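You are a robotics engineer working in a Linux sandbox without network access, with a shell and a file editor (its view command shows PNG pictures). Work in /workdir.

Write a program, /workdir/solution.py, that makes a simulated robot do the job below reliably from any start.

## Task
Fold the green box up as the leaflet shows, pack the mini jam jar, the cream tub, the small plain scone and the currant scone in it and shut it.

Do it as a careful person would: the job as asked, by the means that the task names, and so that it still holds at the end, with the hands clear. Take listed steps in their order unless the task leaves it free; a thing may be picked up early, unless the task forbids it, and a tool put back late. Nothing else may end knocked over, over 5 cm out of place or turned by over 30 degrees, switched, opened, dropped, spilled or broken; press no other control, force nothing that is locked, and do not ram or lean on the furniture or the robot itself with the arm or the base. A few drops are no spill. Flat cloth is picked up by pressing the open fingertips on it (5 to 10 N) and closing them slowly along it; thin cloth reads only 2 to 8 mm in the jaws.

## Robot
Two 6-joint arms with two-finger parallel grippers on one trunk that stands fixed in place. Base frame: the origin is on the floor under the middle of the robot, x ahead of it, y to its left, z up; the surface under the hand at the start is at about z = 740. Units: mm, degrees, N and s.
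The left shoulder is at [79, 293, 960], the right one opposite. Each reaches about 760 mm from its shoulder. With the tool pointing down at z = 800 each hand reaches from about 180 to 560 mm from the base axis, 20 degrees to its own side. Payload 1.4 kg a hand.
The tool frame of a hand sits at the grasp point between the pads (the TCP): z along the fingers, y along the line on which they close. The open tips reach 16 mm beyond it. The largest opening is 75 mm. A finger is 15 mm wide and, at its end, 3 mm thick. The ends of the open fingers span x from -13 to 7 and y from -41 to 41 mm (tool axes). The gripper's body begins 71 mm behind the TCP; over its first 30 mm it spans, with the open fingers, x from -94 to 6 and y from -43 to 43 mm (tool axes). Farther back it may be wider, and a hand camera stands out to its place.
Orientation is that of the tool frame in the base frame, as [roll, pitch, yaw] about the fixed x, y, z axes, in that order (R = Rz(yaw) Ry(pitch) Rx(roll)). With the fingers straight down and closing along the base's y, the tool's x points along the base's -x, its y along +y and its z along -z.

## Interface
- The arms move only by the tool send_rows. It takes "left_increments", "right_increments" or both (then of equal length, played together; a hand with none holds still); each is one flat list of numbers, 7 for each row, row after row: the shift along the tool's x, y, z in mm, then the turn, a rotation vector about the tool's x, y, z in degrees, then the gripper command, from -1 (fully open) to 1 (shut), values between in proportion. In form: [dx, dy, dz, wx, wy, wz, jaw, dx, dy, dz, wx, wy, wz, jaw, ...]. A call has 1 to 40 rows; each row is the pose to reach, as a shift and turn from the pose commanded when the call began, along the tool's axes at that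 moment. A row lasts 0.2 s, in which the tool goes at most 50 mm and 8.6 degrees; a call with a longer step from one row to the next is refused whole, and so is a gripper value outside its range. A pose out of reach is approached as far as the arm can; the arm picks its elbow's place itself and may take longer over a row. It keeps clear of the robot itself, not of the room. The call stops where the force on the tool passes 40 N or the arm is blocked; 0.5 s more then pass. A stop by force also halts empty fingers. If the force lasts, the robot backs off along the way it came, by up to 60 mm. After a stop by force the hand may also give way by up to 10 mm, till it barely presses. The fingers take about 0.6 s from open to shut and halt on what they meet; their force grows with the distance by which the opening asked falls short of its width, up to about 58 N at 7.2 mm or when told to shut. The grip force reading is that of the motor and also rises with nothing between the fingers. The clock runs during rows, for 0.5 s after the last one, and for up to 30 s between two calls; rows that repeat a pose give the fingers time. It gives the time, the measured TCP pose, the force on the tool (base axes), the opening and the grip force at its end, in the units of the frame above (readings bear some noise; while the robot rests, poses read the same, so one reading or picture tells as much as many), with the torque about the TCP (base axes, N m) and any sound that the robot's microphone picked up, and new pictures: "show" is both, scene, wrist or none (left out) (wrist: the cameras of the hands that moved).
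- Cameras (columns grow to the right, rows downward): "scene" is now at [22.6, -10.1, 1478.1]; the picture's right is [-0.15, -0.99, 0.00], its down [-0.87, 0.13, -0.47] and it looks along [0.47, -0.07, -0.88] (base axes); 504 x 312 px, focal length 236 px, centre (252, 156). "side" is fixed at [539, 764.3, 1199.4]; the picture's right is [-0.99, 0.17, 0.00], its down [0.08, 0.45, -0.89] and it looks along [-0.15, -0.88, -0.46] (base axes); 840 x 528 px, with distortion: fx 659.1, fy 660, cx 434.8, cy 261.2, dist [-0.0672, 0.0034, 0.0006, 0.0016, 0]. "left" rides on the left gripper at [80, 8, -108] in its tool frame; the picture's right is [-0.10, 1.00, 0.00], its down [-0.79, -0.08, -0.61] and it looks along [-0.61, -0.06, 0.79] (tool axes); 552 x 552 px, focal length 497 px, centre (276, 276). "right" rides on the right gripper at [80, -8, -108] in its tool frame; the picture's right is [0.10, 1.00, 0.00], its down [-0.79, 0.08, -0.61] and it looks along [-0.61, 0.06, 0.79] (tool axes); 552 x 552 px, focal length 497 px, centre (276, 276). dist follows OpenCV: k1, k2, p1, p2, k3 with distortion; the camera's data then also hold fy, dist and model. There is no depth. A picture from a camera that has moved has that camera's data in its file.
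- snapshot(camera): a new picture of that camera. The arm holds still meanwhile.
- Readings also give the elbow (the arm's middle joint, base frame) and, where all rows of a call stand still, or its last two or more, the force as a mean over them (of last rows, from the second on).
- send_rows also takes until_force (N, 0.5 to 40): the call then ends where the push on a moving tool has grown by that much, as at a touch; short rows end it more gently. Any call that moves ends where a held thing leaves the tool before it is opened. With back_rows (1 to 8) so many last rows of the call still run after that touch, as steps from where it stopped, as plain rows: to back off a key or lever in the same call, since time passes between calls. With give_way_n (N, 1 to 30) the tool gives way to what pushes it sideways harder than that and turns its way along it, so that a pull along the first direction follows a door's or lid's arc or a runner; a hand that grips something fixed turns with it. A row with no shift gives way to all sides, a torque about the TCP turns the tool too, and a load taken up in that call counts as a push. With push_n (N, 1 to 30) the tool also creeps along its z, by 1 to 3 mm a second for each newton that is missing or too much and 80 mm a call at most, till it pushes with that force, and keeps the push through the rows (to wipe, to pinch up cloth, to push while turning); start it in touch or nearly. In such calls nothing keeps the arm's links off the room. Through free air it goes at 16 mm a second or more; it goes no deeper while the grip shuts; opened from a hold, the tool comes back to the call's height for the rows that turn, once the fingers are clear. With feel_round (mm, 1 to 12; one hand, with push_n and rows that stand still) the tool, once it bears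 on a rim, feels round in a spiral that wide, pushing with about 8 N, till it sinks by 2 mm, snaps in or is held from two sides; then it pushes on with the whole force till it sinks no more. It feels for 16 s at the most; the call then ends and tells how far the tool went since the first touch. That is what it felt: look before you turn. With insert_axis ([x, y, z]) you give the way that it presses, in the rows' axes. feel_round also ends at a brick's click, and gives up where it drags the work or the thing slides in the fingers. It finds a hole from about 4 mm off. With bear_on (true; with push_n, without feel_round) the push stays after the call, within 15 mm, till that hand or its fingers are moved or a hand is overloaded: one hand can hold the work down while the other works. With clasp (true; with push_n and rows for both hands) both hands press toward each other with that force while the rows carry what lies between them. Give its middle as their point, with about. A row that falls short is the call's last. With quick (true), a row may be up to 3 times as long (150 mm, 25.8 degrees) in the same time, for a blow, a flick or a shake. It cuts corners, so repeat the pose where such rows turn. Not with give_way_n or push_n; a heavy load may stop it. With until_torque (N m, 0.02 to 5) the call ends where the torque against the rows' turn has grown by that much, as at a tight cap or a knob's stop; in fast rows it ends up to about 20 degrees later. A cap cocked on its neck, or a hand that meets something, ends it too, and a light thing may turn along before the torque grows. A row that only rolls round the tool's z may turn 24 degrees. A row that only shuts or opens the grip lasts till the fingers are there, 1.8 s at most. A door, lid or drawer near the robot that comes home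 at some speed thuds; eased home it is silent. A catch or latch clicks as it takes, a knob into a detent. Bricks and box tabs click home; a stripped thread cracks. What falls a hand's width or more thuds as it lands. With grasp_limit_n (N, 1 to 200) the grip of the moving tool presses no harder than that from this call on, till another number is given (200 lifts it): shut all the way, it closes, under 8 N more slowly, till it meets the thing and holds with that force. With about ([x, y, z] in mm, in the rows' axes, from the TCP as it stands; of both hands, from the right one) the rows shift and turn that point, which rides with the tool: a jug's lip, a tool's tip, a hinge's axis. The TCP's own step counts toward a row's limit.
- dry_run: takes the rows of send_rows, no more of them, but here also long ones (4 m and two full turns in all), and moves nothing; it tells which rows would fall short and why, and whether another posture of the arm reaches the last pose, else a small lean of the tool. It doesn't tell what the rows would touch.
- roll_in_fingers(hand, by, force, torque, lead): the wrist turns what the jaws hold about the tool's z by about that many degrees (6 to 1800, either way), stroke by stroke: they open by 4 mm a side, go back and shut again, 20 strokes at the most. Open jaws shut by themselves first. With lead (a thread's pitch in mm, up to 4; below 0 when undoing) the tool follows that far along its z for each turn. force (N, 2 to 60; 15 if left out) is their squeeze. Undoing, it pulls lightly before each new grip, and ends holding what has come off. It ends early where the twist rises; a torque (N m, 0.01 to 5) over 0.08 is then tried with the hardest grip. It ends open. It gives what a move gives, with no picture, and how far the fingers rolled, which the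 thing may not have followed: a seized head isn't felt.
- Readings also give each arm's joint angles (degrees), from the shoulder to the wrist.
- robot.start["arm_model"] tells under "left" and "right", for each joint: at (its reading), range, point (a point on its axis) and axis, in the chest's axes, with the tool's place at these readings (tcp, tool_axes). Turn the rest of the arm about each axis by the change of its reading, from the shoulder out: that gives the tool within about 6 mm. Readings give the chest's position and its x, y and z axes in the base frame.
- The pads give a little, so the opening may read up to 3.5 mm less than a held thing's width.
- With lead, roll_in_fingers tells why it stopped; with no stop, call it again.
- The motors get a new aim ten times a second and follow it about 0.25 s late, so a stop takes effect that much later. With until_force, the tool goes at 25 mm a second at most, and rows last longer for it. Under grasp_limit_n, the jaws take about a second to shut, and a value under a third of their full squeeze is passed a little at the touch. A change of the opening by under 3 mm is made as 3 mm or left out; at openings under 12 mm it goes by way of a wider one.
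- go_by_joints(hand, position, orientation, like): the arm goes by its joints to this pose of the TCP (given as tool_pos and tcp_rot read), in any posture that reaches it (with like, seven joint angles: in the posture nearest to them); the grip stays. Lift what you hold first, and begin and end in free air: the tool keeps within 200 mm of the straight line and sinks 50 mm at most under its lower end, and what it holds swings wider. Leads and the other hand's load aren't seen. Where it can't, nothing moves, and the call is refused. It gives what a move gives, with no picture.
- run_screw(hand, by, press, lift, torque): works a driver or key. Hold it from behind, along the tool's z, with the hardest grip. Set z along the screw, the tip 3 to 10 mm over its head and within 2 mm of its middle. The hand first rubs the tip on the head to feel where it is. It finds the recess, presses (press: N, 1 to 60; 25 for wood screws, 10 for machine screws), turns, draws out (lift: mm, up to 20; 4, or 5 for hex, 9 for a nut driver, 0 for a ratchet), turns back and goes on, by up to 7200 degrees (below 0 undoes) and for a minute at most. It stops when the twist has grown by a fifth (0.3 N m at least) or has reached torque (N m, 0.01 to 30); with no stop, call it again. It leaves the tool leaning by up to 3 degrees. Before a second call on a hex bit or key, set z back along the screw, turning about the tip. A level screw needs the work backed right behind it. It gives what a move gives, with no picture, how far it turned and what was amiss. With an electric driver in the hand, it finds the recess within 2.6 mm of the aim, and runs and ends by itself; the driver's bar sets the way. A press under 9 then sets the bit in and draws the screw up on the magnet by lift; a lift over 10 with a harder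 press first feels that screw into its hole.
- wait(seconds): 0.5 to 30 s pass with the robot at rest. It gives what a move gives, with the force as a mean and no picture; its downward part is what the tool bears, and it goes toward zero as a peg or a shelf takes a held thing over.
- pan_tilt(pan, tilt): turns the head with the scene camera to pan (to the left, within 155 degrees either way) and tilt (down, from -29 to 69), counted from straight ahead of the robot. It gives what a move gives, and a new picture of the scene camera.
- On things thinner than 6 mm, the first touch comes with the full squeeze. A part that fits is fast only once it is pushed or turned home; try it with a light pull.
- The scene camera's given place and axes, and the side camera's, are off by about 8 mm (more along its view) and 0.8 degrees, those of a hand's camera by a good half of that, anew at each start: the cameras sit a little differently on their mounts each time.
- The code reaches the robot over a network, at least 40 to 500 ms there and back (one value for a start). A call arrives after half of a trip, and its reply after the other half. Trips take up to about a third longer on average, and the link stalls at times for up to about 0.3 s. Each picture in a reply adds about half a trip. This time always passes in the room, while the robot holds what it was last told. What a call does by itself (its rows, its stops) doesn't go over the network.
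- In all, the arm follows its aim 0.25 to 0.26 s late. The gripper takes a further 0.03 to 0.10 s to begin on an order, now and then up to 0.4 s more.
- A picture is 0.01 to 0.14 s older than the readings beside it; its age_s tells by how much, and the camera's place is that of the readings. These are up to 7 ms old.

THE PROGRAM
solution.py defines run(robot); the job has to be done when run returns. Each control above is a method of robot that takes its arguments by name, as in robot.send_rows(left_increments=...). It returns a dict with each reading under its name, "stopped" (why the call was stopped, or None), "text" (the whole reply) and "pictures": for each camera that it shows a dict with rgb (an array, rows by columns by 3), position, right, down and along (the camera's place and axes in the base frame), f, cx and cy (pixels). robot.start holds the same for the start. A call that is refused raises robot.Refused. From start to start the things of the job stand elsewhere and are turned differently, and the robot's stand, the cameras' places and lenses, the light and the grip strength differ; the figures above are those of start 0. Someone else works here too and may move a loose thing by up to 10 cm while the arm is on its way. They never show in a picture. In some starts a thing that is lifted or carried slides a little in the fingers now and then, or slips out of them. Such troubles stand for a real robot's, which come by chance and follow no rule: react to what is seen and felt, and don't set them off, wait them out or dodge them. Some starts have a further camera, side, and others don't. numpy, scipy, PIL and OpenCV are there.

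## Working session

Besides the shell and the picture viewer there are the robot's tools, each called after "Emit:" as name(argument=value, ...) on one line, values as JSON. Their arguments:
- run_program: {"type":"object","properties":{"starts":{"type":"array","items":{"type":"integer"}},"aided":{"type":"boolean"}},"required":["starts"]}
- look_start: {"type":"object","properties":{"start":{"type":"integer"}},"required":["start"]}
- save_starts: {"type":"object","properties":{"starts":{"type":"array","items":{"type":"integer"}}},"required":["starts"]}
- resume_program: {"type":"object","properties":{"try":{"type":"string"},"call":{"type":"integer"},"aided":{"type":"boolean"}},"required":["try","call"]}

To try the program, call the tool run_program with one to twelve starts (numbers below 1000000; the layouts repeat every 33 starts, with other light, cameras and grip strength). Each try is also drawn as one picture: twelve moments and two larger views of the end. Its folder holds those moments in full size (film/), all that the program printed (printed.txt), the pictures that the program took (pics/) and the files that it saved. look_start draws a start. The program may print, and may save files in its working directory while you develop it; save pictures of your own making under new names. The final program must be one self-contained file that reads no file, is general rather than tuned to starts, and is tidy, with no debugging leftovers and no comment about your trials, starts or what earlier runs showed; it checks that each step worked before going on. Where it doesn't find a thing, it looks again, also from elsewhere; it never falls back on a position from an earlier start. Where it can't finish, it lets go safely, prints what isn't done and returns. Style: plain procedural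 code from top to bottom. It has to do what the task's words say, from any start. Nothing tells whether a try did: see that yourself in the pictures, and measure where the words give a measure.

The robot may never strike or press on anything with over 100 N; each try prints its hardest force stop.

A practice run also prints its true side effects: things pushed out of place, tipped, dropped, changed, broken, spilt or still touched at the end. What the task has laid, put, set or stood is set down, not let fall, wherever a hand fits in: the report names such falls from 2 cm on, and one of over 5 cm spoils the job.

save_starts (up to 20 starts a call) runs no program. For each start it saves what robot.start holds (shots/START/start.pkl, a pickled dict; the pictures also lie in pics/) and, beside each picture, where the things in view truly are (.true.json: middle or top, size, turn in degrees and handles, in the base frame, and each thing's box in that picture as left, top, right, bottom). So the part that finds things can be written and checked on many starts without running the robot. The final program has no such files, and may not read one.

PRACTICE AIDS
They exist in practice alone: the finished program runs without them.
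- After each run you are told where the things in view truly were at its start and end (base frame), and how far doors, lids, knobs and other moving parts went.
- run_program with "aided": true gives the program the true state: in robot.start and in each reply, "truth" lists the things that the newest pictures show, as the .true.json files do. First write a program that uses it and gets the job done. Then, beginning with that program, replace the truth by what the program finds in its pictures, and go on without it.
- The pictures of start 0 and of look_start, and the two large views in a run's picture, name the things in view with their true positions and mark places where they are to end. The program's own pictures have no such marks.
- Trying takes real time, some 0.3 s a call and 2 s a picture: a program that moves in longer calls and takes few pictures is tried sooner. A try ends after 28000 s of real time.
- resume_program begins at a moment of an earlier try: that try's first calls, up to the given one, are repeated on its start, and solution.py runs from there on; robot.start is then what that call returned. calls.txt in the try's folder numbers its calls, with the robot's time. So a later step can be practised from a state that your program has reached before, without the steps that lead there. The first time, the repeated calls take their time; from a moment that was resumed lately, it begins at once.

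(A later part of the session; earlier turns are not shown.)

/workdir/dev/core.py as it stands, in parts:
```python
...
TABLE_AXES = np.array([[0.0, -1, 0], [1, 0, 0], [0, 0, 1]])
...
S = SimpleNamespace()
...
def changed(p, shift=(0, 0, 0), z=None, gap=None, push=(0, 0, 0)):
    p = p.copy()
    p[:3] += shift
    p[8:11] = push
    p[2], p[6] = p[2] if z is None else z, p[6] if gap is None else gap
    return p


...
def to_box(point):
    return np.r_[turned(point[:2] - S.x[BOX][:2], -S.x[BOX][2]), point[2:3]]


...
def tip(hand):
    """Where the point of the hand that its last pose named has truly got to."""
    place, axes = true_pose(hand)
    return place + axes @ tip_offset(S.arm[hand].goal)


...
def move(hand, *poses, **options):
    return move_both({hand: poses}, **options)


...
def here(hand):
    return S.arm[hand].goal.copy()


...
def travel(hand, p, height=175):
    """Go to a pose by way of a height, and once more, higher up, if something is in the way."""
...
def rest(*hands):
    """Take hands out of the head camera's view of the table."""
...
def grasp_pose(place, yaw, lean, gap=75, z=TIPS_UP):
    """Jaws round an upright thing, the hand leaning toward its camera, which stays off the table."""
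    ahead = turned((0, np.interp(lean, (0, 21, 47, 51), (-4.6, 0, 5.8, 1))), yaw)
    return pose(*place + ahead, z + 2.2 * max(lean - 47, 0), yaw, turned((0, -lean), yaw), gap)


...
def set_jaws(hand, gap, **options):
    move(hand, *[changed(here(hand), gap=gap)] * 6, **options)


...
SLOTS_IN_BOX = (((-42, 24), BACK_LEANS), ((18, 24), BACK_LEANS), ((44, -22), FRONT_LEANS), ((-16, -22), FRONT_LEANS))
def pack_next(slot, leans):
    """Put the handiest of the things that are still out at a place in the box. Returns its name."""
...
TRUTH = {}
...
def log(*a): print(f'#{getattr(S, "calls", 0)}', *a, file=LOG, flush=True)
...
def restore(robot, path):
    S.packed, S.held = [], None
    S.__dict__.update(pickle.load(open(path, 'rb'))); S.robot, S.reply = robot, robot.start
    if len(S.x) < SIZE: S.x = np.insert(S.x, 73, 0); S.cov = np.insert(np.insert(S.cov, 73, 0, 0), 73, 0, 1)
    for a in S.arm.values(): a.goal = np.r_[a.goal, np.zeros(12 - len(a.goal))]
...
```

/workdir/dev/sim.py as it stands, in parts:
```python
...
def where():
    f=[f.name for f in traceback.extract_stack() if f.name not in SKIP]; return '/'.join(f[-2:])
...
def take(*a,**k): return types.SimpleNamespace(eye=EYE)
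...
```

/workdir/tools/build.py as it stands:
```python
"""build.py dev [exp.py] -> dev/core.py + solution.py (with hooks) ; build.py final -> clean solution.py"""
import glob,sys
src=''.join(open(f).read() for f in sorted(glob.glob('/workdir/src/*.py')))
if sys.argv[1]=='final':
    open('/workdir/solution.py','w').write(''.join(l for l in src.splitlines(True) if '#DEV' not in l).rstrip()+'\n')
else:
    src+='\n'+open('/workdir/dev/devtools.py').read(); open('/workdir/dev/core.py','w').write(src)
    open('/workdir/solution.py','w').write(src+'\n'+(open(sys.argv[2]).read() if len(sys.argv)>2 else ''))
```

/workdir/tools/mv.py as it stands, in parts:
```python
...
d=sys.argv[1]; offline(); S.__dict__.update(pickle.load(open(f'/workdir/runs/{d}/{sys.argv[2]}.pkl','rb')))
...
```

View /workdir/runs/102_start664/film.png

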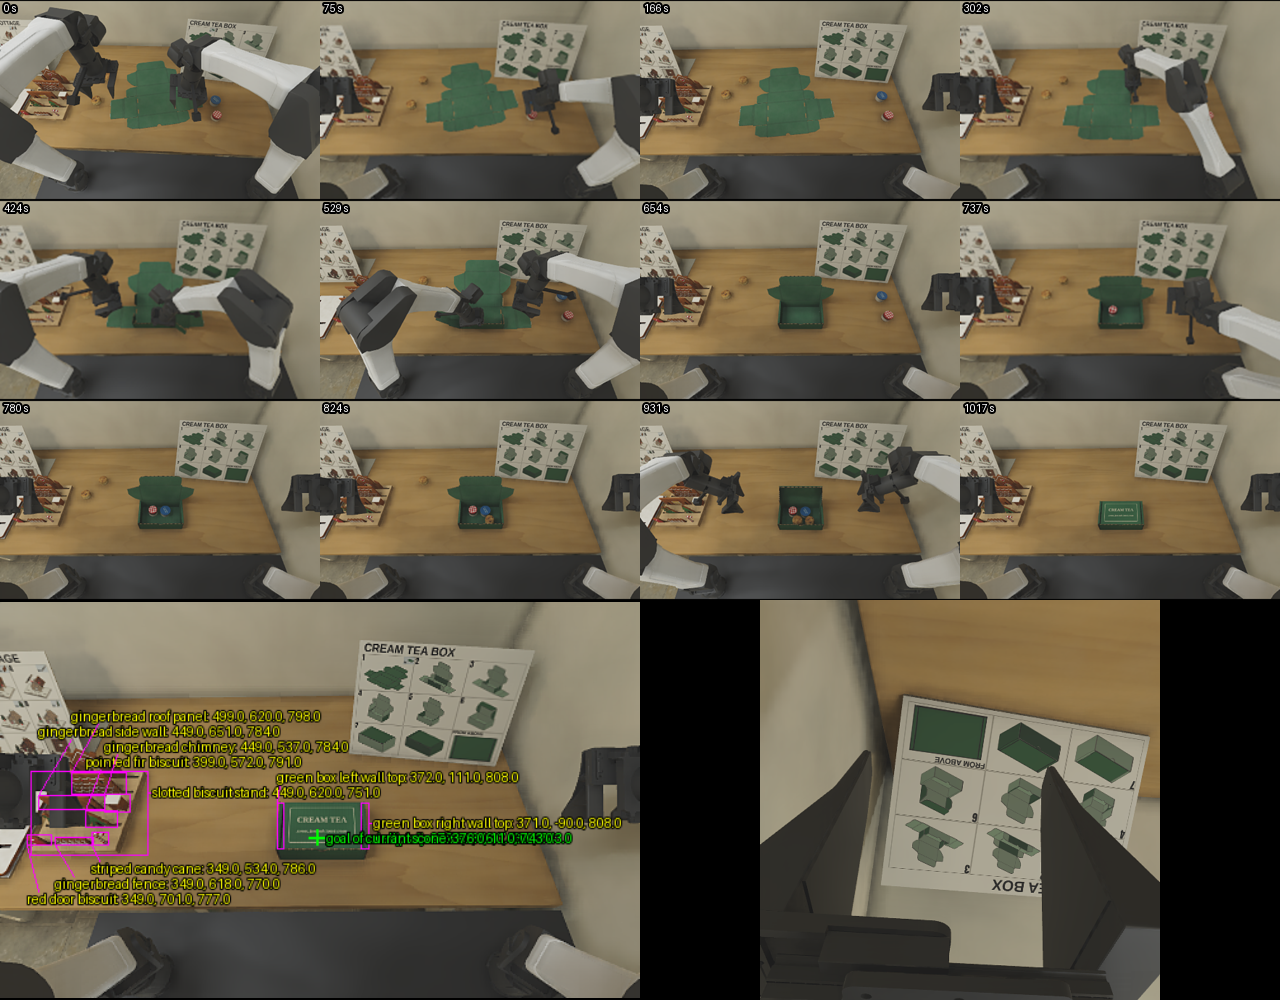

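```bash
cd /workdir && cat tools/mv.py; sed -n 170,186p runs/102_start664/log.txt | cut -c1-200; grep -h "put .*scone" runs/09[2-9]*/log.txt runs/10*/log.txt | awk '{print}' | python3 -c "
import sys,re,numpy as np
R=[]
for l in sys.stdin:
    m=re.search(r'scone (\w) tip \[([^\]]*)\] err \[([^\]]*)\] F \[([^\]]*)\] gap ([\d.]+)',l)
    t,e,f=[np.array(m[k].split(),float) for k in (2,3,4)]
    if abs(t[0])<60 and abs(t[1])<40: R.append((m[1],int(round(t[0]/10)*10) if 0 else (-42 if t[0]<-30 else -16 if t[0]<0 else 18 if t[0]<30 else 44),float(m[5]),e,f))
import collections
B=collections.defaultdict(list)
for r in R: B[r[:2]].append(r[2])
for k in sorted(B): print(k,sorted(B[k]))
"
```

```text
# mv.py DIR pkl hand from to : where the tip got to for the moves in moves.txt
import sys, pickle; sys.path.insert(0,'/workdir/dev')
from core import *
d=sys.argv[1]; offline(); S.__dict__.update(pickle.load(open(f'/workdir/runs/{d}/{sys.argv[2]}.pkl','rb')))
rows=np.loadtxt(f'/workdir/runs/{d}/moves.txt')
for k,r in enumerate(rows):
    if not int(sys.argv[3])<=k<=int(sys.argv[4]): continue
    h='left' if r[0]<0 else 'right'; g=r[1:13]; q=r[25:31]
    pl,ax=chain(h,q-BACKLASH*r[31:37],arm_errors(h))[:2]; t=pl+ax@tip_offset(g)
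    print(k,h[0],to_box(g[:3]).round(),g[3:8].round(),g[8:11].round(1),'err',(t-g[:3]).round(1),'F',TABLE_AXES@r[37:40],q.round())
#359 closed tub r tip [425.3 117.   10.9] err [-0.2 -1.5 -1.1] F [0.4 0.  2.6] gap 50.8 
#364 put tub r tip [20.8 26.8 12.8] err [ 2.8 -2.3 -2.2] F [0.5 0.1 0.7] gap 50.8 
#369 aligned [0.  1.5 0. ] []
#369 CMP  [ -5.5 383.9  -0.4] d[ 5.5  7.9 -0.4] Fr=88? Ba=90? lOu=89? lTo=90? lIn=90? lFrEa=90? lBaEa=90? rOu=89? rTo=90? rIn=90? rFrEa=90? rBaEa=90?
#369 filled 1.0
#369 SAVED packed2
#370 spotted {'first scone': array([-416.,  521.]), 'second scone': array([-337.,  616.])} []
#370 grasp first scone 2.5 left 14 24
#372 close first scone [array([ 1. , -0.8])] [array([-414.8,  519.8])]
#374 there first scone 0.64 0.64
#376 closed first scone l tip [-408.1  132.6    9.9] err [ 2.4 -0.9 -2.1] F [-0.9 -0.5  1.9] gap 42.1 
#381 put first scone l tip [ 43.4 -22.8  16.1] err [-0.6 -1.5  1.1] F [ 0.8 -0.5  2. ] gap 34.9 
#388 aligned [-0.8  3.  -1. ] []
#388 CMP  [ -5.4 383.8  -0.4] d[ 5.6  7.8 -0.4] Fr=88? Ba=90? lOu=89? lTo=90? lIn=90? lFrEa=90? lBaEa=90? rOu=89? rTo=90? rIn=90? rFrEa=90? rBaEa=90?
#388 filled 1.0
#388 SAVED packed3
#389 spotted {'second scone': array([-337.,  616.])} []
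('l', -42) [39.3, 39.3, 39.7, 39.9, 40.4, 41.0, 41.0, 41.7, 41.8, 41.8, 41.8, 41.8, 41.9, 42.0, 42.1, 42.1, 42.2, 42.2, 42.2, 42.3, 42.3]
('l', -16) [38.6, 38.8, 38.9, 39.0, 39.0, 39.3, 39.3, 39.3, 39.5, 39.5, 39.5, 39.6, 39.6, 40.0, 40.1, 40.1, 40.3, 40.3, 40.4, 40.6, 40.7, 40.8, 40.9, 41.0, 41.0, 41.3, 41.4, 41.6, 41.7, 41.7, 41.7, 41.9, 42.0, 42.1, 42.2, 42.2, 42.3, 42.4, 42.5, 42.6, 42.8, 42.8]
('l', 18) [38.2, 39.5, 40.9, 41.6, 42.0, 42.1, 42.3, 42.3, 42.6]
('l', 44) [34.9, 39.3, 39.4, 39.5, 39.5, 39.6, 40.0, 40.1, 40.7, 41.0, 41.2, 41.2, 41.4, 41.5, 41.6, 41.6, 41.6, 41.8, 41.8, 41.8, 41.8, 41.9, 42.0, 42.0, 42.0, 42.1, 42.1, 42.1, 42.1, 42.3, 42.3]
('r', -16) [39.6]
```

```bash
cd /workdir && cat src/c_move.py
```

```text
# ---------------------------------------------------------------- moving

def pose(x, y, z, yaw=0, lean=(0, 0), gap=0, finger=0, push=(0, 0, 0), bear=0):
    """A hand's pose. At yaw 0 its camera is toward the robot and its jaws close along x; lean tips
    its body toward x and y. The place is that of the middle between the fingertips, or with finger
    1 or -1 that of the inner edge of the fingertip that is on the right or left at yaw 0.
    push is the force in N with which that point is to bear on what it meets there, or with bear the
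    point that lies so far up the fingers."""
    return np.array([x, y, z, yaw, *lean, gap, finger, *push, bear], float)


def pose_of(point, axes, gap=0, finger=0, push=(0, 0, 0), bear=0):
    """The pose with the tool's axes as given."""
    up = -axes[:, 2]
    lean = up[:2] * np.degrees(np.arccos(min(up[2], 1))) / max(np.linalg.norm(up[:2]), 1e-9)
    level = turn([lean[1], -lean[0], 0]) @ axes
    yaw = np.degrees(np.arctan2(level[0, 0], -level[1, 0]))
    return pose(*point, yaw, lean, gap, finger, push, bear)


def changed(p, shift=(0, 0, 0), z=None, gap=None, push=(0, 0, 0)):
    p = p.copy()
    p[:3] += shift
    p[8:11] = push
    p[2], p[6] = p[2] if z is None else z, p[6] if gap is None else gap
    return p


def on_box(p):
    """A pose given in the box frame, in the table frame."""
    x, y, yaw = S.x[BOX]
    return np.r_[turned(p[:2], yaw) + (x, y), p[2], p[3] + yaw, turned(p[4:6], yaw), p[6:8],
                 turned(p[8:10], yaw), p[10:]]


def to_box(point):
    return np.r_[turned(point[:2] - S.x[BOX][:2], -S.x[BOX][2]), point[2:3]]


def tip_offset(p):
    return np.array([2, -p[7] * p[6] / 2, 16])


def tool_pose(p):
    axes = turn([-p[5], p[4], 0]) @ turn(Z * p[3]) @ FINGERS_DOWN
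    return p[:3] - axes @ tip_offset(p), axes


def tip(hand):
    """Where the point of the hand that its last pose named has truly got to."""
    place, axes = true_pose(hand)
    return place + axes @ tip_offset(S.arm[hand].goal)


def joints_for(hand, p, near=None):
    if near is None:
        out = p[:2] - S.arm[hand].links[0][:2]
        heading = -SIDE[hand] * np.degrees(np.arctan2(out[0], out[1]))
        near = np.array([heading, 30, 90, 60, 90, 0.0])
        near[5] = heading - SIDE[hand] * p[3]
    return solve_joints(hand, *tool_pose(p), near, arm_errors(hand))


def nearest_joints(hand, p, near):
    """Joint angles for a pose. Where their limits do not allow it, the tool's turn gives way."""
    joints, margin = joints_for(hand, p, near)
    if margin > 3:
        return joints
    low, high = S.arm[hand].limits.T + [[3], [-3]]
    joints, axes = np.clip(near, low, high), tool_pose(p)[1]
    for _ in range(30):
        place, got_axes, points, joint_axes, _ = chain(hand, joints, arm_errors(hand))
        place = place + got_axes @ tip_offset(p)
        miss = np.r_[p[:3] - place, 0.3 * turn_vector(axes @ got_axes.T), np.zeros(6)]
        slope = np.r_[np.radians(np.cross(joint_axes, place - points)).T, 0.3 * joint_axes.T, 0.1 * np.eye(6)]
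        step = lsq_linear(slope, miss, (np.maximum(low - joints, -10), np.minimum(high - joints, 10)), "bvls").x
        joints = joints + step
        if abs(step).max() < 0.03:
            break
    note_bend(hand, p, miss)  #DEV
    if np.linalg.norm(miss[:3]) > 6:
        raise Failed(f"the {hand} hand does not reach {p[:3].round()}")
    return joints


def reaches(hand, *poses, margin=4):
    return all(joints_for(hand, p)[1] > margin for p in poses)


def hand_spheres(hand, p):
    return body_spheres(hand, joints_for(hand, p)[0], p[6])


def hands_apart(left, right):
    """How near the two arms come to each other in these poses."""
    a, b = hand_spheres("left", left), hand_spheres("right", right)
    return (np.linalg.norm(a[:, None, :3] - b[:, :3], axis=2) - a[:, 3:] - b[:, 3]).min()


def call(name, **arguments):
    reply = getattr(S.robot, name)(**arguments)
    S.calls += 1  #DEV
    note_truth(reply)  #DEV
    if "left_tool_pos" in reply:
        S.reply = reply
    return reply


def jump(hand, p):
    """Go by the joints through free air. This also fixes the pose that later rows start from."""
    arm = S.arm[hand]
    joints = joints_for(hand, p)[0]
    place, axes = chain(hand, joints)[:2]
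    angles = Rotation.from_matrix(TABLE_AXES.T @ axes).as_euler("xyz", degrees=True)
    call("go_by_joints", hand=hand, position=(TABLE_AXES.T @ place + TABLE_ORIGIN).tolist(),
         orientation=angles.tolist(), like=np.insert(joints, 2, 0).tolist())
    arm.way = np.sign(joints - arm.joints)
    arm.command, arm.joints, arm.goal, arm.unsure = (place, axes), joints, changed(p, gap=arm.goal[6]), False


def plan_rows(hand, poses, step, spin):
    """Rows along straight lines through the poses, led so as to make up for the joints' friction.
    Fast ones slow down at the end, or the soft arm would swing."""
    arm = S.arm[hand]
    here, joints, way, rows = arm.goal, arm.joints, arm.way, []
    for number, there in enumerate(poses):
        (a, a_axes), (b, b_axes) = tool_pose(here), tool_pose(there)
        swing = np.linalg.norm(turn_vector(b_axes @ a_axes.T))
        length = np.linalg.norm(b - a) + 2.5 * np.linalg.norm(there[8:11] - here[8:11])
        count = int(max(length / step, max(swing, abs(there[3] - here[3])) / spin)) + 1
        slowing = number == len(poses) - 1 and length > 30 and step > 19
        for share in 1 - np.linspace(1, 0, count * (1 + slowing) + 1)[1:] ** (1 + slowing):
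            p = here + (there - here) * share
            solved = nearest_joints(hand, p, joints)
            points, axes = chain(hand, solved, arm_errors(hand))[2:4]
            levers = p[:3] - p[11] * tool_pose(p)[1][:, 2] - points
            solved = solved + np.degrees(np.cross(axes, levers) @ p[8:11] / STIFFNESS)
            solved = np.clip(solved, arm.limits[:, 0] + 1.5, arm.limits[:, 1] - 1.5)
            way, joints = np.clip(way + (solved - joints) / 0.1, -1, 1), solved
            command = chain(hand, joints + SERVO_BIAS + (FRICTION_LAG + BACKLASH) * way)[:2]
            last = rows[-1][0] if rows else arm.command
            shift, swing = command[0] - last[0], turn_vector(command[1] @ last[1].T)
            parts = int(max(np.linalg.norm(shift) / 49, np.linalg.norm(swing) / 8.5)) + 1
            rows += [((last[0] + shift * i / parts, turn(swing * i / parts) @ last[1]), p, joints, way, number)
                     for i in range(1, parts + 1)]
        here = there
        note_room(hand, there)  #DEV
    return rows


def move_both(paths, step=30, spin=6, again=True, **options):
    """Play a path for each named hand. If a bump stops the robot, go on once more, slowly.
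    Returns whether the paths were played to their ends."""
    plans = {hand: plan_rows(hand, poses, step, spin) for hand, poses in paths.items()}
    total = max(map(len, plans.values()))
    for first in range(0, total, 40):
        arguments = {}
        for hand, rows in plans.items():
            arm, numbers = S.arm[hand], []
            place, axes = arm.command
            for k in range(first, min(first + 40, total)):
                arm.command, arm.goal, arm.joints, arm.way, _ = rows[min(k, len(rows) - 1)]
                numbers += [*(arm.command[0] - place) @ axes, *turn_vector(axes.T @ arm.command[1]),
                            np.clip(1 - arm.goal[6] / 37.5, -1, 1)]
            arguments[hand + "_increments"] = [float(n) for n in numbers]
        reply = call("send_rows", **arguments, **options)
        early = re.search(r"(stopped in|as far as the arm can:) row (\d+)", reply["text"])
        if early or reply["stopped"]:
            log("STOP", where(), reply["stopped"], [l for l in reply["text"].split("\n") if "short" in l])  #DEV
            rest_of = {}
            for hand, rows in plans.items():
                arm, row = S.arm[hand], rows[min(first + int(early[2]) if early else total, len(rows)) - 1]
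                arm.command, arm.goal, arm.joints, arm.way, number = row
                arm.unsure, rest_of[hand] = True, paths[hand][number:]
            if reply["stopped"]:
                recover(plans)
            return bool(reply["stopped"]) and again and move_both(rest_of, step / 2, spin, False, **options)
    note_move(plans)  #DEV
    return True


def recover(moving):
    """A stop makes both arms forget what they were told. A hand that held still takes up its push again."""
    goals = {hand: here(hand) for hand in HANDS}
    for hand in HANDS:
        take_stock(hand)
        S.arm[hand].unsure = True
    for hand, p in goals.items():
        if hand not in moving and p[8:11].any():
            move(hand, p, step=8, again=False)


def move(hand, *poses, **options):
    return move_both({hand: poses}, **options)


def give(hand):
    """The matrix of how many mm the point of the hand yields for each newton."""
    points, axes = chain(hand, S.arm[hand].joints)[2:4]
    levers = np.cross(axes, here(hand)[:3] - points)
    return levers.T @ (levers / STIFFNESS[:, None])


def steer(hand, poses, most=4):
    """Go through poses against a load, adding to their push what it takes to get there.
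    Returns False where something holds the hand back."""
    extra = np.zeros(3)
    for p in poses:
        for _ in range(3):
            move(hand, changed(p, push=p[8:11] + extra), step=8)
            lag = p[:3] - tip(hand)
            state(hand, (p[8:11].round(1), extra.round(1))); peek("", hand)  #DEV
            extra = np.clip(extra + 0.6 * np.linalg.solve(give(hand) + np.eye(3), lag), -most, most)
            if np.linalg.norm(lag) < 4.5:
                break
        if np.linalg.norm(lag) > 21:
            return False
    return True


def sweep(hand, pose_at, angle, end, force, most, rise=0.05, stride=13):
    """Push a panel round from one angle to another. The arm is soft, so it is told both the place
    and the push, which grows by the rise for each degree and by what the hand still lags.
    Returns the angle reached and the last push."""
    for _ in range(int((end - angle) / stride) + 6):
        goal = min(angle + stride, end)
        p, way = pose_at(goal), (pose_at(goal + 0.5) - pose_at(goal - 0.5))[:3]
        pace = np.linalg.norm(way)
        way, force = way / pace, min(force + rise * (goal - angle), most)
        if not move(hand, changed(p, push=p[8:11] + way * force), step=14):
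            break
        lag = (p[:3] - tip(hand)) @ way
        log("sweep", round(goal), "lag", round(lag, 1), "force", round(force, 1), to_box(tip(hand)))  #DEV
        angle = goal - lag / pace
        if angle > end - 3 or (goal, force) == (end, most):
            break
        force = np.clip(force + 0.7 * lag / (way @ give(hand) @ way), 0, most)
    return angle, force


def take_stock(hand):
    """Take the pose that the arm reads for the one it was last told."""
    arm = S.arm[hand]
    place, axes = true_pose(hand)
    arm.goal = pose_of(place + axes @ tip_offset(arm.goal), axes, *arm.goal[6:8])
    arm.command, arm.joints = read_pose(hand), read_joints(hand)


def here(hand):
    return S.arm[hand].goal.copy()


def set_up(robot):
    S.robot, S.reply = robot, robot.start
    S.calls = 0  #DEV
    S.x = np.zeros(SIZE)
    S.cov = np.diag(np.r_[ARM_SPREAD, ARM_SPREAD, [8] * 3, [0.8] * 3, np.zeros(SIZE - 70)] ** 2)
    S.arm = {hand: make_arm(hand) for hand in HANDS}
    S.things, S.packed, S.held = {}, [], None
    for hand, arm in S.arm.items():
        arm.goal = pose(0, 0, 0, gap=75)
        take_stock(hand)
        place, axes = read_pose(hand)
        eye, view = given_camera(S.reply["pictures"][hand])
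        arm.mount = ((eye - place) @ axes, axes.T @ view)
```

```bash
cd /workdir && cat exp/e20.py; cat tools/x.sh; sed -n 376,386p runs/102_start664/calls.txt; python3 tools/mv.py 102_start664 packed2 0 9999 | tail -125 | grep -n "\[ *-*[0-9]*\. *-2[0-9]\. *\(98\|15\|28\|16\|60\)" | cut -c1-170 | head -20
```

```text
def run(robot):
    import glob
    n = os.getcwd().split('start')[-1]
    restore(robot, f'/workdir/runs/093_start{n}/back.pkl'); PEEK[0] = True
    try: fold_front_wall()
    except Failed: note_failure()
    peek('end')
#!/bin/bash
# x.sh [exp.py] : build dev solution (src + dev hooks + optional experiment that redefines run)
cd /workdir; python3 tools/build.py dev $1
376 793.5 s send_rows
377 795.0 s send_rows
378 799.1 s send_rows
379 805.4 s send_rows
380 807.6 s send_rows
381 809.1 s send_rows
382 811.2 s send_rows
383 813.1 s send_rows
384 819.0 s send_rows
385 821.4 s send_rows
386 822.7 s send_rows
33:275 l [ 44. -21.  98.] [ -0.  -8. -24.   0.   0.] [0. 0. 0.] err [-2.1 -1.1 -0.7] F [-3.9 -1.9 -0.1] [ 48.  30.  98.  33. 102.  44.]
34:276 l [ 44. -21.  28.] [ -0.  -8. -24.   0.   0.] [0. 0. 0.] err [-1.7 -2.2 -0.4] F [-0.8 -0.6  1.2] [ 49.  37. 103.  19. 102.  44.]
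35:277 l [ 44. -21.  15.] [ -0.  -8. -24.   0.   0.] [0. 0. 0.] err [-0.6 -1.5  1.1] F [ 0.8 -0.5  2. ] [ 49.  39. 104.  17. 102.  44.]
36:278 l [ 44. -21.  15.] [ -0.  -8. -24.  59.   0.] [0. 0. 0.] err [-0.1 -0.9  0.1] F [-0.1 -0.1  0.8] [ 49.  39. 104.  17. 102.  44.]
37:279 l [ 44. -21.  60.] [ -0.  -8. -24.  59.   0.] [0. 0. 0.] err [-0.  -0.6 -1.6] F [ 0.1  0.1 -1.7] [ 48.  34. 101.  25. 102.  44.]
47:289 l [-16. -21.  98.] [ -0.  -0. -24.   0.   0.] [0. 0. 0.] err [-0.6 -0.9 -1. ] F [-3.4 -2.2 -1. ] [ 45.  26. 103.  36. 106.  40.]
48:290 l [-16. -21.  28.] [ -0.  -0. -24.   0.   0.] [0. 0. 0.] err [ 0.  -2.4 -0.4] F [-0.3  0.6  2.1] [ 45.  34. 109.  22. 106.  40.]
49:291 l [-16. -21.  15.] [ -0.  -0. -24.   0.   0.] [0. 0. 0.] err [ 0.3 -1.5 -0.1] F [0.1 1.3 0.7] [ 45.  35. 110.  19. 106.  40.]
50:292 l [-16. -21.  15.] [ -0.  -0. -24.  59.   0.] [0. 0. 0.] err [ 0.3 -1.6 -0.3] F [-0.3  0.5  0.7] [ 45.  35. 110.  19. 106.  40.]
51:293 l [-16. -21.  60.] [ -0.  -0. -24.  59.   0.] [0. 0. 0.] err [ 1.2 -0.8 -0.7] F [-0.7  0.2 -1.9] [ 45.  30. 107.  28. 106.  40.]
96:338 r [ 35. -22. 159.] [ 89.  22. -16.  36.  -1.] [-0.9  0.9 -4.3] err [ 0.7 -3.5  1.9] F [-0.4  0.1  6. ] [ 41.  18. 101.  41.  83. -46.]
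97:339 r [ 35. -29. 151.] [ 89.  20. -18.  36.  -1.] [-1.   1.6 -4.8] err [ 0.4 -6.1 -0.3] F [ 0.1 -1.2  5.8] [ 44.  17. 104.  38.  86. -44.]
98:340 r [ 35. -29. 151.] [ 89.  20. -18.  36.  -1.] [-1.   2.2 -5. ] err [ 0.6 -5.2 -1. ] F [-2.  -0.9  6.6] [ 43.  17. 104.  38.  86. -45.]
99:341 r [ 35. -29. 151.] [ 89.  20. -18.  36.  -1.] [-1.   2.7 -5.1] err [-0.2 -5.1 -1. ] F [ 0.9 -4.6  4.6] [ 43.  18. 104.  38.  86. -45.]
122:364 l [-119.  -27.  158.] [ -1. -27.  -5.   0.   0.] [0. 0. 0.] err [ 0.7 -0.  -0.9] F [ 0.8 -0.7 -2.3] [ 14.  15. 108.  47.  65.  15.]
```

```bash
cd /workdir && cat > exp/e21.py <<'EOF'
_call = call
def call(name, **a):
    r = _call(name, **a)
    if name == 'send_rows' and S.held:
        log('gap', where(), S.reply['left_finger_gap'], S.reply['left_grasp_force'], to_box(tip('left')))
        _call('snapshot', camera='left'); log([ (n, t['centre'], t.get('tilt')) for n, t in TRUTH.items() if 'scone' in n or 'tub' in n])
    return r
def run(robot):
    restore(robot, '/workdir/runs/102_start664/packed2.pkl')
    pack_next(*SLOTS_IN_BOX[2]); rest(); take('scene')
EOF
tools/x.sh exp/e21.py
```

```text
(no output)
```

Emit:
resume_program(try="102_start664", call=369, aided=true)

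```text
start 664: the program ran to its end; ended at 825 s after 24 calls; force stops 0; side effects: none; picture: runs/103_start664/film.png
truly, at the start (base frame, mm): green box middle [445.0, 59.0, 741.0], turned -79.0 degrees; mini jam jar middle [374.0, -241.0, 761.0], turned 53.0 degrees; green box inside top [449.0, 60.0, 743.0], turned -79.0 degrees; cream tub middle [462.0, -248.0, 757.0], turned -144.0 degrees; small plain scone middle [606.0, 343.0, 758.0], turned 78.0 degrees; currant scone middle [445.0, 377.0, 758.0], turned -150.0 degrees; green box right front ear middle [377.0, -83.0, 741.0], turned to -0.0 degrees (shut 90.0, open 0.0); green box front wall middle [353.0, 42.0, 741.0], turned to 0.0 degrees (shut 90.0, open 0.0); green box right outer wall middle [470.0, -75.0, 741.0], turned to 0.0 degrees (shut 90.0, open 0.0); green box right wall top middle [477.0, -111.0, 741.0], turned to 0.0 degrees (shut 90.0, open 0.0); green box right inner wall middle [484.0, -146.0, 741.0], turned to 0.0 degrees (shut 90.0, open 0.0); green box left front ear middle [330.0, 168.0, 741.0], turned to -0.0 degrees (shut 90.0, open 0.0); green box left inner wall middle [407.0, 264.0, 741.0], turned to 0.0 degrees (shut 90.0, open 0.0); green box left wall top middle [414.0, 229.0, 741.0], turned to 0.0 degrees (shut 90.0, open 0.0); green box left outer wall middle [420.0, 194.0, 741.0], turned to 0.0 degrees (shut 90.0, open 0.0); green box right back ear middle [560.0, -49.0, 741.0], turned to 0.0 degrees (shut 90.0, open 0.0)
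truly, at the end (base frame, mm): green box middle [376.0, 11.0, 741.0], turned -90.0 degrees; mini jam jar middle [399.0, 51.0, 764.0], turned 101.0 degrees; green box inside top [380.0, 11.0, 743.0], turned -90.0 degrees; cream tub middle [398.0, -11.0, 760.0], turned -153.0 degrees; small plain scone middle [606.0, 343.0, 758.0], turned 78.0 degrees; currant scone middle [348.0, -31.0, 761.0], turned -167.0 degrees; striped candy cane middle [349.0, 534.0, 786.0], turned -90.0 degrees; pointed fir biscuit middle [399.0, 572.0, 791.0], turned -90.0 degrees; gingerbread chimney middle [449.0, 537.0, 784.0], turned -90.0 degrees; gingerbread fence middle [349.0, 618.0, 770.0], turned -90.0 degrees; flat-topped fir biscuit middle [399.0, 668.0, 785.0], turned -90.0 degrees; green box left lid wing middle [440.0, 128.0, 868.0], turned to 0.0 degrees (shut 90.0, open 0.0); gingerbread side wall middle [449.0, 651.0, 784.0], turned -90.0 degrees; gingerbread roof panel middle [499.0, 620.0, 798.0], turned -90.0 degrees; red door biscuit middle [349.0, 701.0, 777.0], turned -90.0 degrees; slotted biscuit stand middle [449.0, 620.0, 751.0], turned -90.0 degrees
truly, parts that move: green box right front ear turns from 90 (shut) to 0 (open) degrees: -0 at the start, -73.9 to 172 on the way, 89.5 at the end; green box front wall turns from 90 (shut) to 0 (open) degrees: 0 at the start, 0 to 160 on the way, 89 at the end; green box right outer wall turns from 90 (shut) to 0 (open) degrees: 0 at the start, 0 to 90.4 on the way, 89.6 at the end; green box right wall top turns from 90 (shut) to 0 (open) degrees: 0 at the start, 0 to 98.4 on the way, 82 at the end; green box right inner wall turns from 90 (shut) to 0 (open) degrees: 0 at the start, 0 to 106.2 on the way, 97.3 at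 the end; green box left front ear turns from 90 (shut) to 0 (open) degrees: -0 at the start, -73.9 to 172 on the way, 89.5 at the end; green box left inner wall turns from 90 (shut) to 0 (open) degrees: 0 at the start, -0.1 to 109 on the way, 98.2 at the end; green box left wall top turns from 90 (shut) to 0 (open) degrees: 0 at the start, -0.2 to 98.5 on the way, 81.1 at the end
```

```bash
cd /workdir && cut -c1-260 runs/103_start664/log.txt; ls runs/103_start664/pics | tr '\n' ' '
```

```text
#370 spotted {'first scone': array([-415.,  521.]), 'second scone': array([-337.,  616.])} []
#370 grasp first scone 2.5 left 14 24
#372 close first scone [array([ 0.7, -0.3])] [array([-414.5,  520.3])]
#374 there first scone 0.63 0.63
#376 closed first scone l tip [-408.2  133.9   11.2] err [ 2.  -0.1 -0.8] F [0.3 0.4 1.9] gap 42.1 
#378 gap bring/call 42.1 2.8 [-234.6  -25.    65.5]
#379 [('cream tub', [398.0, -11.0, 760.0], 0), ('small plain scone', [606.0, 343.0, 758.0], 0), ('currant scone', [348.0, 248.0, 812.0], 1)]
#380 gap bring/call 42.1 2.8 [ 42.5 -21.6  97.2]
#381 [('cream tub', [398.0, -11.0, 760.0], 0), ('small plain scone', [606.0, 343.0, 758.0], 0), ('currant scone', [349.0, -28.0, 845.0], 7)]
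#382 gap bring/call 42.1 2.6 [ 43.2 -23.4  27.5]
#383 [('cream tub', [398.0, -11.0, 760.0], 0), ('small plain scone', [606.0, 343.0, 758.0], 0), ('currant scone', [348.0, -29.0, 775.0], 7)]
#384 gap bring/call 42.1 2.8 [ 44.  -22.8  15.3]
#385 [('cream tub', [398.0, -11.0, 760.0], 0), ('small plain scone', [606.0, 343.0, 758.0], 0), ('currant scone', [349.0, -30.0, 763.0], 6)]
#385 put first scone l tip [ 44.  -22.8  15.3] err [ 0.  -1.5  0.3] F [-0.9  1.1  2.1] gap 42.1 
#386 gap set_jaws/call 59.0 0.0 [ 44.2 -22.7  14.8]
#387 [('cream tub', [398.0, -11.0, 760.0], 0), ('small plain scone', [606.0, 343.0, 758.0], 0), ('currant scone', [348.0, -31.0, 761.0], 0)]
420_scene.json 420_scene.png 421_scene.json 421_scene.png 423_left.json 423_left.png 425_left.json 425_left.png 430_left.json 430_left.png 432_left.json 432_left.png 434_left.json 434_left.png 436_left.json 436_left.png 438_left.json 438_left.png 445_scene.json 445_scene.png 
```

```bash
cd /workdir && python3 - <<'EOF'
import re,glob,numpy as np
n=0
for f in sorted(glob.glob('runs/0[789]*/log.txt')+glob.glob('runs/10*/log.txt')):
    last=None
    for l in open(f):
        m=re.search(r'^#(\d+) (closed|put) (.*?) (\w) tip \[([^\]]*)\] err \[([^\]]*)\] F \[([^\]]*)\] gap ([\d.]+)',l)
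        if not m: continue
        if m[2]=='closed': last=m
        elif last:
            n+=1; e=np.array(m[6].split(),float)
            if abs(float(m[8])-float(last[8]))>0.25 or e[2]>4: print(f[5:-8],m[1],m[3],last[8],'->',m[8],'at',m[5],'err',e,'F',m[7])
print(n)
EOF
```

```text
079_start2 318 second scone 41.9 -> 34.2 at -48.   29.3  14.5 err [-2.   0.2  0.5] F  0.2 -1.5  1.8
087_start22 75 jar 42.4 -> 42.1 at 308.8 376.4   6.4 err [ 1.7  2.6 -4.6] F 0.1 0.3 1.3
089_start1 55 second scone 42.0 -> 39.5 at   74.6 -345.2   13.6 err [ 1.1 -1.1  2.6] F  1.1 -6.6  3.2
089_start1 422 jar 42.3 -> 42.3 at  45.2 -26.6  20.7 err [ 1.2 -5.3  5.7] F -2.6  2.2  4.6
089_start22 61 second scone 42.1 -> 40.6 at -295.6  -39.1   15.6 err [-0.9  0.8  4.6] F -0.1 -2.3  2.7
089_start29 55 second scone 42.3 -> 42.0 at -162.3  270.5   12.3 err [-1.6  0.3  1.3] F  0.9 -1.5  2.1
089_start29 68 first scone 40.8 -> 40.5 at -115.3  377.4   12.6 err [ 0.  -1.5  1.6] F  0.7 -0.8  1.5
089_start29 81 tub 51.0 -> 50.7 at  337.5 -501.3    7.  err [-0.4 -3.9 -4. ] F -1.  -0.1  2.6
092_start359 64 first scone 42.5 -> 42.2 at -121.2  334.    11.4 err [ 0.2 -1.6  0.4] F  1.6 -3.7  0.9
093_start334 49 jar 42.0 -> 42.0 at  416.5 -153.4   17.6 err [ 0.8 -2.8  6.6] F -0.4 -2.2 10. 
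093_start334 78 tub 49.5 -> 49.5 at 437.8 -45.4  19.9 err [ 1.3 -0.6  8.9] F  0.2 -0.4  7.2
093_start340 47 second scone 42.0 -> 38.4 at -513.   238.5   19.8 err [ 1.6 -5.2  8.8] F  2.5 -1.4  6.4
093_start340 329 jar 42.4 -> 42.0 at -40.5  26.4  13.8 err [ 1.5 -2.7 -1.2] F -1.9  0.   1.3
093_start342 43 first scone 39.4 -> 39.4 at -324.3  256.7   16.5 err [-0.6 -0.5  5.5] F  0.6 -1.   5. 
093_start342 87 second scone 39.3 -> 39.3 at -181.5  310.3   15.3 err [ 0.3 -0.5  4.3] F -0.5 -4.4  4.1
093_start350 76 first scone 42.3 -> 42.0 at -270.2  310.1   12.2 err [-2.  -0.7  1.2] F 0.  0.8 1.7
093_start350 397 second scone 39.2 -> 38.9 at -15.6 -24.3  13.9 err [ 0.4 -3.  -1.1] F  0.3 -0.2  1.7
096_start379 313 first scone 42.2 -> 40.4 at -41.2  28.9  19.1 err [ 0.8 -0.2  4.1] F 0.6 1.1 1.9
096_start390 301 second scone 39.3 -> 39.3 at -41.6  29.4  20.6 err [0.4 0.3 5.6] F -1.4 -1.7  3.9
096_start390 320 first scone 42.2 -> 40.9 at 17.4 28.1 15.8 err [-0.5 -1.1  0.8] F -0.7 -0.5  3.7
096_start391 370 second scone 42.4 -> 40.8 at -14.9 -20.2  22.1 err [1.1 0.3 7.1] F -0.9 -0.9  6.7
099_start400 378 first scone 42.0 -> 42.3 at 19.7 31.3 21.1 err [1.7 2.1 6.1] F -0.1 -1.3  3. 
101_start430 78 first scone 42.3 -> 42.0 at   67.3 -351.5   13.2 err [-1.9 -1.3  2.2] F  2.9 -6.5  2.5
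101_start430 390 second scone 39.5 -> 39.9 at -41.4  29.2  16.4 err [0.6 0.1 1.4] F  0.  -1.2  1.8
101_start430 408 first scone 39.2 -> 39.5 at 16.7 28.4 14.  err [-1.3 -1.3 -1. ] F  0.3 -0.8  1.1
101_start440 371 jar 42.6 -> 42.3 at 18.9 26.1 13.8 err [ 0.9 -3.  -1.2] F 0.1 0.5 1.4
101_start440 389 second scone 39.7 -> 39.4 at  43.8 -21.3  18.3 err [-0.2 -0.   3.3] F 0.1 0.2 2. 
102_start664 74 tub 50.8 -> 51.5 at 470.4 -47.   22.6 err [ 3.   6.4 11.6] F  0.2 -3.9  6.6
102_start664 320 jar 42.1 -> 0.0 at 235.2 -19.5  64.4 err [ 0.2  0.3 -1.6] F  0.7 -1.6  1.3
102_start664 381 first scone 42.1 -> 34.9 at  43.4 -22.8  16.1 err [-0.6 -1.5  1.1] F  0.8 -0.5  2. 
102_start667 360 first scone 42.0 -> 42.3 at  44.5 -20.6  20.8 err [0.5 0.8 5.8] F -0.7 -0.5  3.4
102_start667 378 second scone 38.1 -> 38.6 at -262.3  213.3   16.9 err [-0.8 -3.4 -2.9] F -0.2 -0.7  1.2
102_start669 42 tub 50.8 -> 51.1 at 528.  -13.1  12.4 err [ 0.  -3.   1.4] F 0.4 1.3 3.9
102_start669 57 second scone 42.1 -> 38.0 at -229.6  223.6   14.  err [-1.4 -0.1  3. ] F -0.2 -0.8  2.4
102_start669 339 tub 50.8 -> 51.3 at 17.2 28.9 17.9 err [-0.8 -0.2  2.9] F -0.5 -1.4  2.6
102_start669 357 jar 42.6 -> 42.3 at  43.9 -24.2  18.8 err [-0.1 -2.9  3.8] F  0.1 -1.1  5.5
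102_start670 44 first scone 42.0 -> 41.8 at -491.5  228.6   15.1 err [-1.3 -0.9  4.1] F  1.3 -1.   4. 
460
```

```bash
cd /workdir && cat > exp/e21.py <<'EOF'
def show(tag):
    call('snapshot', camera='left')
    log(tag, 'gap', S.reply['left_finger_gap'], S.reply['left_grasp_force'], 'tip', tip('left'), 'cmd', here('left')[2], TABLE_AXES @ S.reply['left_force'], [(t['centre'], t.get('tilt'), t.get('size')) for n, t in TRUTH.items() if 'currant' in n])
def run(robot):
    restore(robot, '/workdir/runs/102_start664/packed2.pkl')
    name, hand = 'first scone', 'left'
    S.things[name] = np.array([-414.5, 520.3])
    for z in (18, 23, 27):
        p = grasp_pose(S.things[name], 14, 24, z=z)
        travel(hand, changed(p, z=58), 100); move(hand, p, step=12)
        set_jaws(hand, 0, grasp_limit_n=4); show(f'closed {z}')
        move(hand, changed(p, z=58, gap=0), step=12); show('lifted')
        for h in range(z + 4, 10, -4):
            move(hand, changed(p, z=h, gap=0), step=4); show('down')
        set_jaws(hand, 75, grasp_limit_n=200); move(hand, changed(here(hand), z=60)); show('open')
EOF
tools/x.sh exp/e21.py
```

```text
(no output)
```

Emit:
resume_program(try="102_start664", call=369, aided=true)

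```text
start 664: the program ran to its end; ended at 843 s after 55 calls; force stops 0; side effects: none; picture: runs/104_start664/film.png
truly, at the start (base frame, mm): green box middle [445.0, 59.0, 741.0], turned -79.0 degrees; mini jam jar middle [374.0, -241.0, 761.0], turned 53.0 degrees; green box inside top [449.0, 60.0, 743.0], turned -79.0 degrees; cream tub middle [462.0, -248.0, 757.0], turned -144.0 degrees; small plain scone middle [606.0, 343.0, 758.0], turned 78.0 degrees; currant scone middle [445.0, 377.0, 758.0], turned -150.0 degrees; green box right front ear middle [377.0, -83.0, 741.0], turned to -0.0 degrees (shut 90.0, open 0.0); green box front wall middle [353.0, 42.0, 741.0], turned to 0.0 degrees (shut 90.0, open 0.0); green box right outer wall middle [470.0, -75.0, 741.0], turned to 0.0 degrees (shut 90.0, open 0.0); green box right wall top middle [477.0, -111.0, 741.0], turned to 0.0 degrees (shut 90.0, open 0.0); green box right inner wall middle [484.0, -146.0, 741.0], turned to 0.0 degrees (shut 90.0, open 0.0); green box left front ear middle [330.0, 168.0, 741.0], turned to -0.0 degrees (shut 90.0, open 0.0); green box left inner wall middle [407.0, 264.0, 741.0], turned to 0.0 degrees (shut 90.0, open 0.0); green box left wall top middle [414.0, 229.0, 741.0], turned to 0.0 degrees (shut 90.0, open 0.0); green box left outer wall middle [420.0, 194.0, 741.0], turned to 0.0 degrees (shut 90.0, open 0.0); green box right back ear middle [560.0, -49.0, 741.0], turned to 0.0 degrees (shut 90.0, open 0.0)
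truly, at the end (base frame, mm): green box middle [376.0, 11.0, 741.0], turned -90.0 degrees; mini jam jar middle [399.0, 51.0, 764.0], turned 101.0 degrees; green box inside top [380.0, 11.0, 743.0], turned -90.0 degrees; cream tub middle [398.0, -11.0, 760.0], turned -153.0 degrees; small plain scone middle [606.0, 343.0, 758.0], turned 78.0 degrees; currant scone middle [517.0, 422.0, 758.0], turned -148.0 degrees; gingerbread chimney middle [449.0, 537.0, 784.0], turned -90.0 degrees; pointed fir biscuit middle [399.0, 572.0, 791.0], turned -90.0 degrees; striped candy cane middle [349.0, 534.0, 786.0], turned -90.0 degrees; gingerbread roof panel middle [499.0, 620.0, 798.0], turned -90.0 degrees; doorway gable middle [549.0, 620.0, 815.0], turned -90.0 degrees; slotted biscuit stand middle [449.0, 620.0, 751.0], turned -90.0 degrees; gingerbread side wall middle [449.0, 651.0, 784.0], turned -90.0 degrees; green box left lid wing middle [440.0, 128.0, 868.0], turned to 0.0 degrees (shut 90.0, open 0.0); green box left outer wall middle [376.0, 115.0, 775.0], turned to 89.6 degrees (shut 90.0, open 0.0); green box left wall top middle [376.0, 112.0, 808.0], turned to 81.1 degrees (shut 90.0, open 0.0)
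truly, parts that move: green box right front ear turns from 90 (shut) to 0 (open) degrees: -0 at the start, -0 to -0 on the way, -0 at the end; green box front wall turns from 90 (shut) to 0 (open) degrees: 0 at the start, 0 to 0 on the way, 0 at the end; green box right outer wall turns from 90 (shut) to 0 (open) degrees: 0 at the start, 0 to 0 on the way, 0 at the end; green box right wall top turns from 90 (shut) to 0 (open) degrees: 0 at the start, 0 to 0 on the way, 0 at the end; green box right inner wall turns from 90 (shut) to 0 (open) degrees: 0 at the start, 0 to 0 on the way, 0 at the end; green box left front ear turns from 90 (shut) to 0 (open) degrees: -0 at the start, -0 to -0 on the way, -0 at the end; green box left inner wall turns from 90 (shut) to 0 (open) degrees: 0 at the start, 0 to 0 on the way, 0 at the end; green box left wall top turns from 90 (shut) to 0 (open) degrees: 0 at the start, 0 to 81.1 on the way, 81.1 at the end
```

```bash
cd /workdir && cut -c1-200 runs/104_start664/log.txt
```

```text
#373 closed 18 gap 42.1 3.2 tip [-413.8  519.9   15.5] cmd 18.0 [ 0.3 -0.5  1.8] [([509.0, 420.0, 758.0], 0, [49.0, 49.0, 36.0])]
#375 lifted gap 42.1 2.8 tip [-413.   519.4   55. ] cmd 58.0 [-0.4 -1.1 -2.2] [([508.0, 420.0, 797.0], 0, [49.0, 49.0, 36.0])]
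#377 down gap 42.1 3.0 tip [-414.   520.1   21.2] cmd 22.0 [ 1.  -0.9  0.8] [([509.0, 420.0, 764.0], 0, [49.0, 49.0, 36.0])]
#379 down gap 42.1 2.8 tip [-413.6  519.6   16.9] cmd 18.0 [0.1 0.5 1.5] [([508.0, 420.0, 759.0], 0, [49.0, 49.0, 36.0])]
#381 down gap 42.1 2.8 tip [-413.7  520.6   15.1] cmd 14.0 [-0.5 -0.1  0.9] [([509.0, 420.0, 758.0], 0, [49.0, 49.0, 36.0])]
#384 open gap 74.9 0.0 tip [-414.3  520.7   57.4] cmd 60.0 [ 0.4  0.6 -2.2] [([509.0, 420.0, 758.0], 0, [49.0, 49.0, 36.0])]
#388 closed 23 gap 42.1 2.8 tip [-413.8  520.4   21.3] cmd 23.0 [-0.3 -0.4  1.8] [([509.0, 420.0, 758.0], 0, [49.0, 49.0, 36.0])]
#390 lifted gap 42.1 2.9 tip [-413.6  521.5   54.9] cmd 58.0 [-0.4 -0.4 -1.7] [([510.0, 420.0, 792.0], 0, [49.0, 49.0, 36.0])]
#392 down gap 42.1 2.7 tip [-414.1  520.2   26.5] cmd 27.0 [-0.4  0.3  1.5] [([509.0, 420.0, 763.0], 0, [49.0, 49.0, 36.0])]
#394 down gap 42.1 2.7 tip [-413.7  520.9   23.2] cmd 23.0 [-1.   1.2  1.9] [([510.0, 420.0, 760.0], 0, [49.0, 49.0, 36.0])]
#396 down gap 42.1 2.8 tip [-413.9  520.9   21. ] cmd 19.0 [ 0.2 -2.3  3.6] [([509.0, 420.0, 758.0], 0, [49.0, 49.0, 36.0])]
#398 down gap 42.1 2.4 tip [-414.4  523.    20.9] cmd 15.0 [0.3 0.4 2.2] [([512.0, 421.0, 758.0], 0, [49.0, 49.0, 36.0])]
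#400 down gap 42.1 2.6 tip [-414.4  523.6   19.7] cmd 11.0 [-0.2 -1.7  4. ] [([512.0, 421.0, 758.0], 0, [49.0, 49.0, 36.0])]
#403 open gap 74.9 0.1 tip [-414.7  521.6   58.5] cmd 60.0 [ 0.2 -0.4 -2.1] [([512.0, 421.0, 758.0], 0, [49.0, 49.0, 36.0])]
#407 closed 27 gap 42.1 3.4 tip [-413.  519.   25.] cmd 27.0 [-0.4 -0.2  2. ] [([512.0, 421.0, 758.0], 0, [49.0, 49.0, 36.0])]
#409 lifted gap 42.1 3.2 tip [-414.2  520.7   57. ] cmd 58.0 [-0.4 -0.6 -2.1] [([513.0, 421.0, 790.0], 0, [49.0, 49.0, 36.0])]
#411 down gap 42.1 2.8 tip [-413.7  519.5   30.7] cmd 31.0 [ 0.1 -0.8  0.9] [([512.0, 421.0, 764.0], 0, [49.0, 49.0, 36.0])]
#413 down gap 42.1 2.6 tip [-413.   518.8   26. ] cmd 27.0 [-0.8 -0.5  0.6] [([511.0, 420.0, 759.0], 0, [49.0, 49.0, 36.0])]
#415 down gap 42.1 3.0 tip [-413.5  520.8   24.7] cmd 23.0 [-1.   1.   1.4] [([513.0, 421.0, 758.0], 0, [49.0, 49.0, 36.0])]
#417 down gap 42.1 3.4 tip [-413.9  522.1   24.5] cmd 19.0 [ 0.3 -0.8  3.2] [([515.0, 421.0, 758.0], 0, [49.0, 49.0, 36.0])]
#419 down gap 42.1 2.6 tip [-414.6  523.7   23.8] cmd 15.0 [ 0.9 -2.2  4.9] [([516.0, 422.0, 758.0], 0, [49.0, 49.0, 36.0])]
#421 down gap 42.1 3.0 tip [-415.4  524.8   21.3] cmd 11.0 [-0.5 -2.1  4.2] [([517.0, 422.0, 758.0], 0, [49.0, 49.0, 36.0])]
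#424 open gap 74.9 0.1 tip [-414.3  521.4   59. ] cmd 60.0 [-0.9 -0.8 -2.3] [([517.0, 422.0, 758.0], 0, [49.0, 49.0, 36.0])]
```

```bash
cd /workdir && cat > exp/e21.py <<'EOF'
def show(tag):
    call('snapshot', camera='left')
    log(tag, 'gap', S.reply['left_finger_gap'], S.reply['left_grasp_force'], [(t['centre'], t.get('tilt'), t.get('size')) for n, t in TRUTH.items() if 'currant' in n], [l for l in S.reply['text'].split('\n') if 'heard' in l])
def run(robot):
    restore(robot, '/workdir/runs/102_start664/packed2.pkl')
    name, hand = 'first scone', 'left'
    S.things[name] = np.array([-414.5, 520.3])
    p = grasp_pose(S.things[name], 14, 24)
    travel(hand, changed(p, z=58), 100); move(hand, p, step=12)
    for f in (2, 3, 4, 5, 6, 7, 8, 9, 10, 12, 4):
        set_jaws(hand, 0, grasp_limit_n=f); show(f'closed {f}')
        set_jaws(hand, 60, grasp_limit_n=200)
EOF
tools/x.sh exp/e21.py
```

```text
(no output)
```

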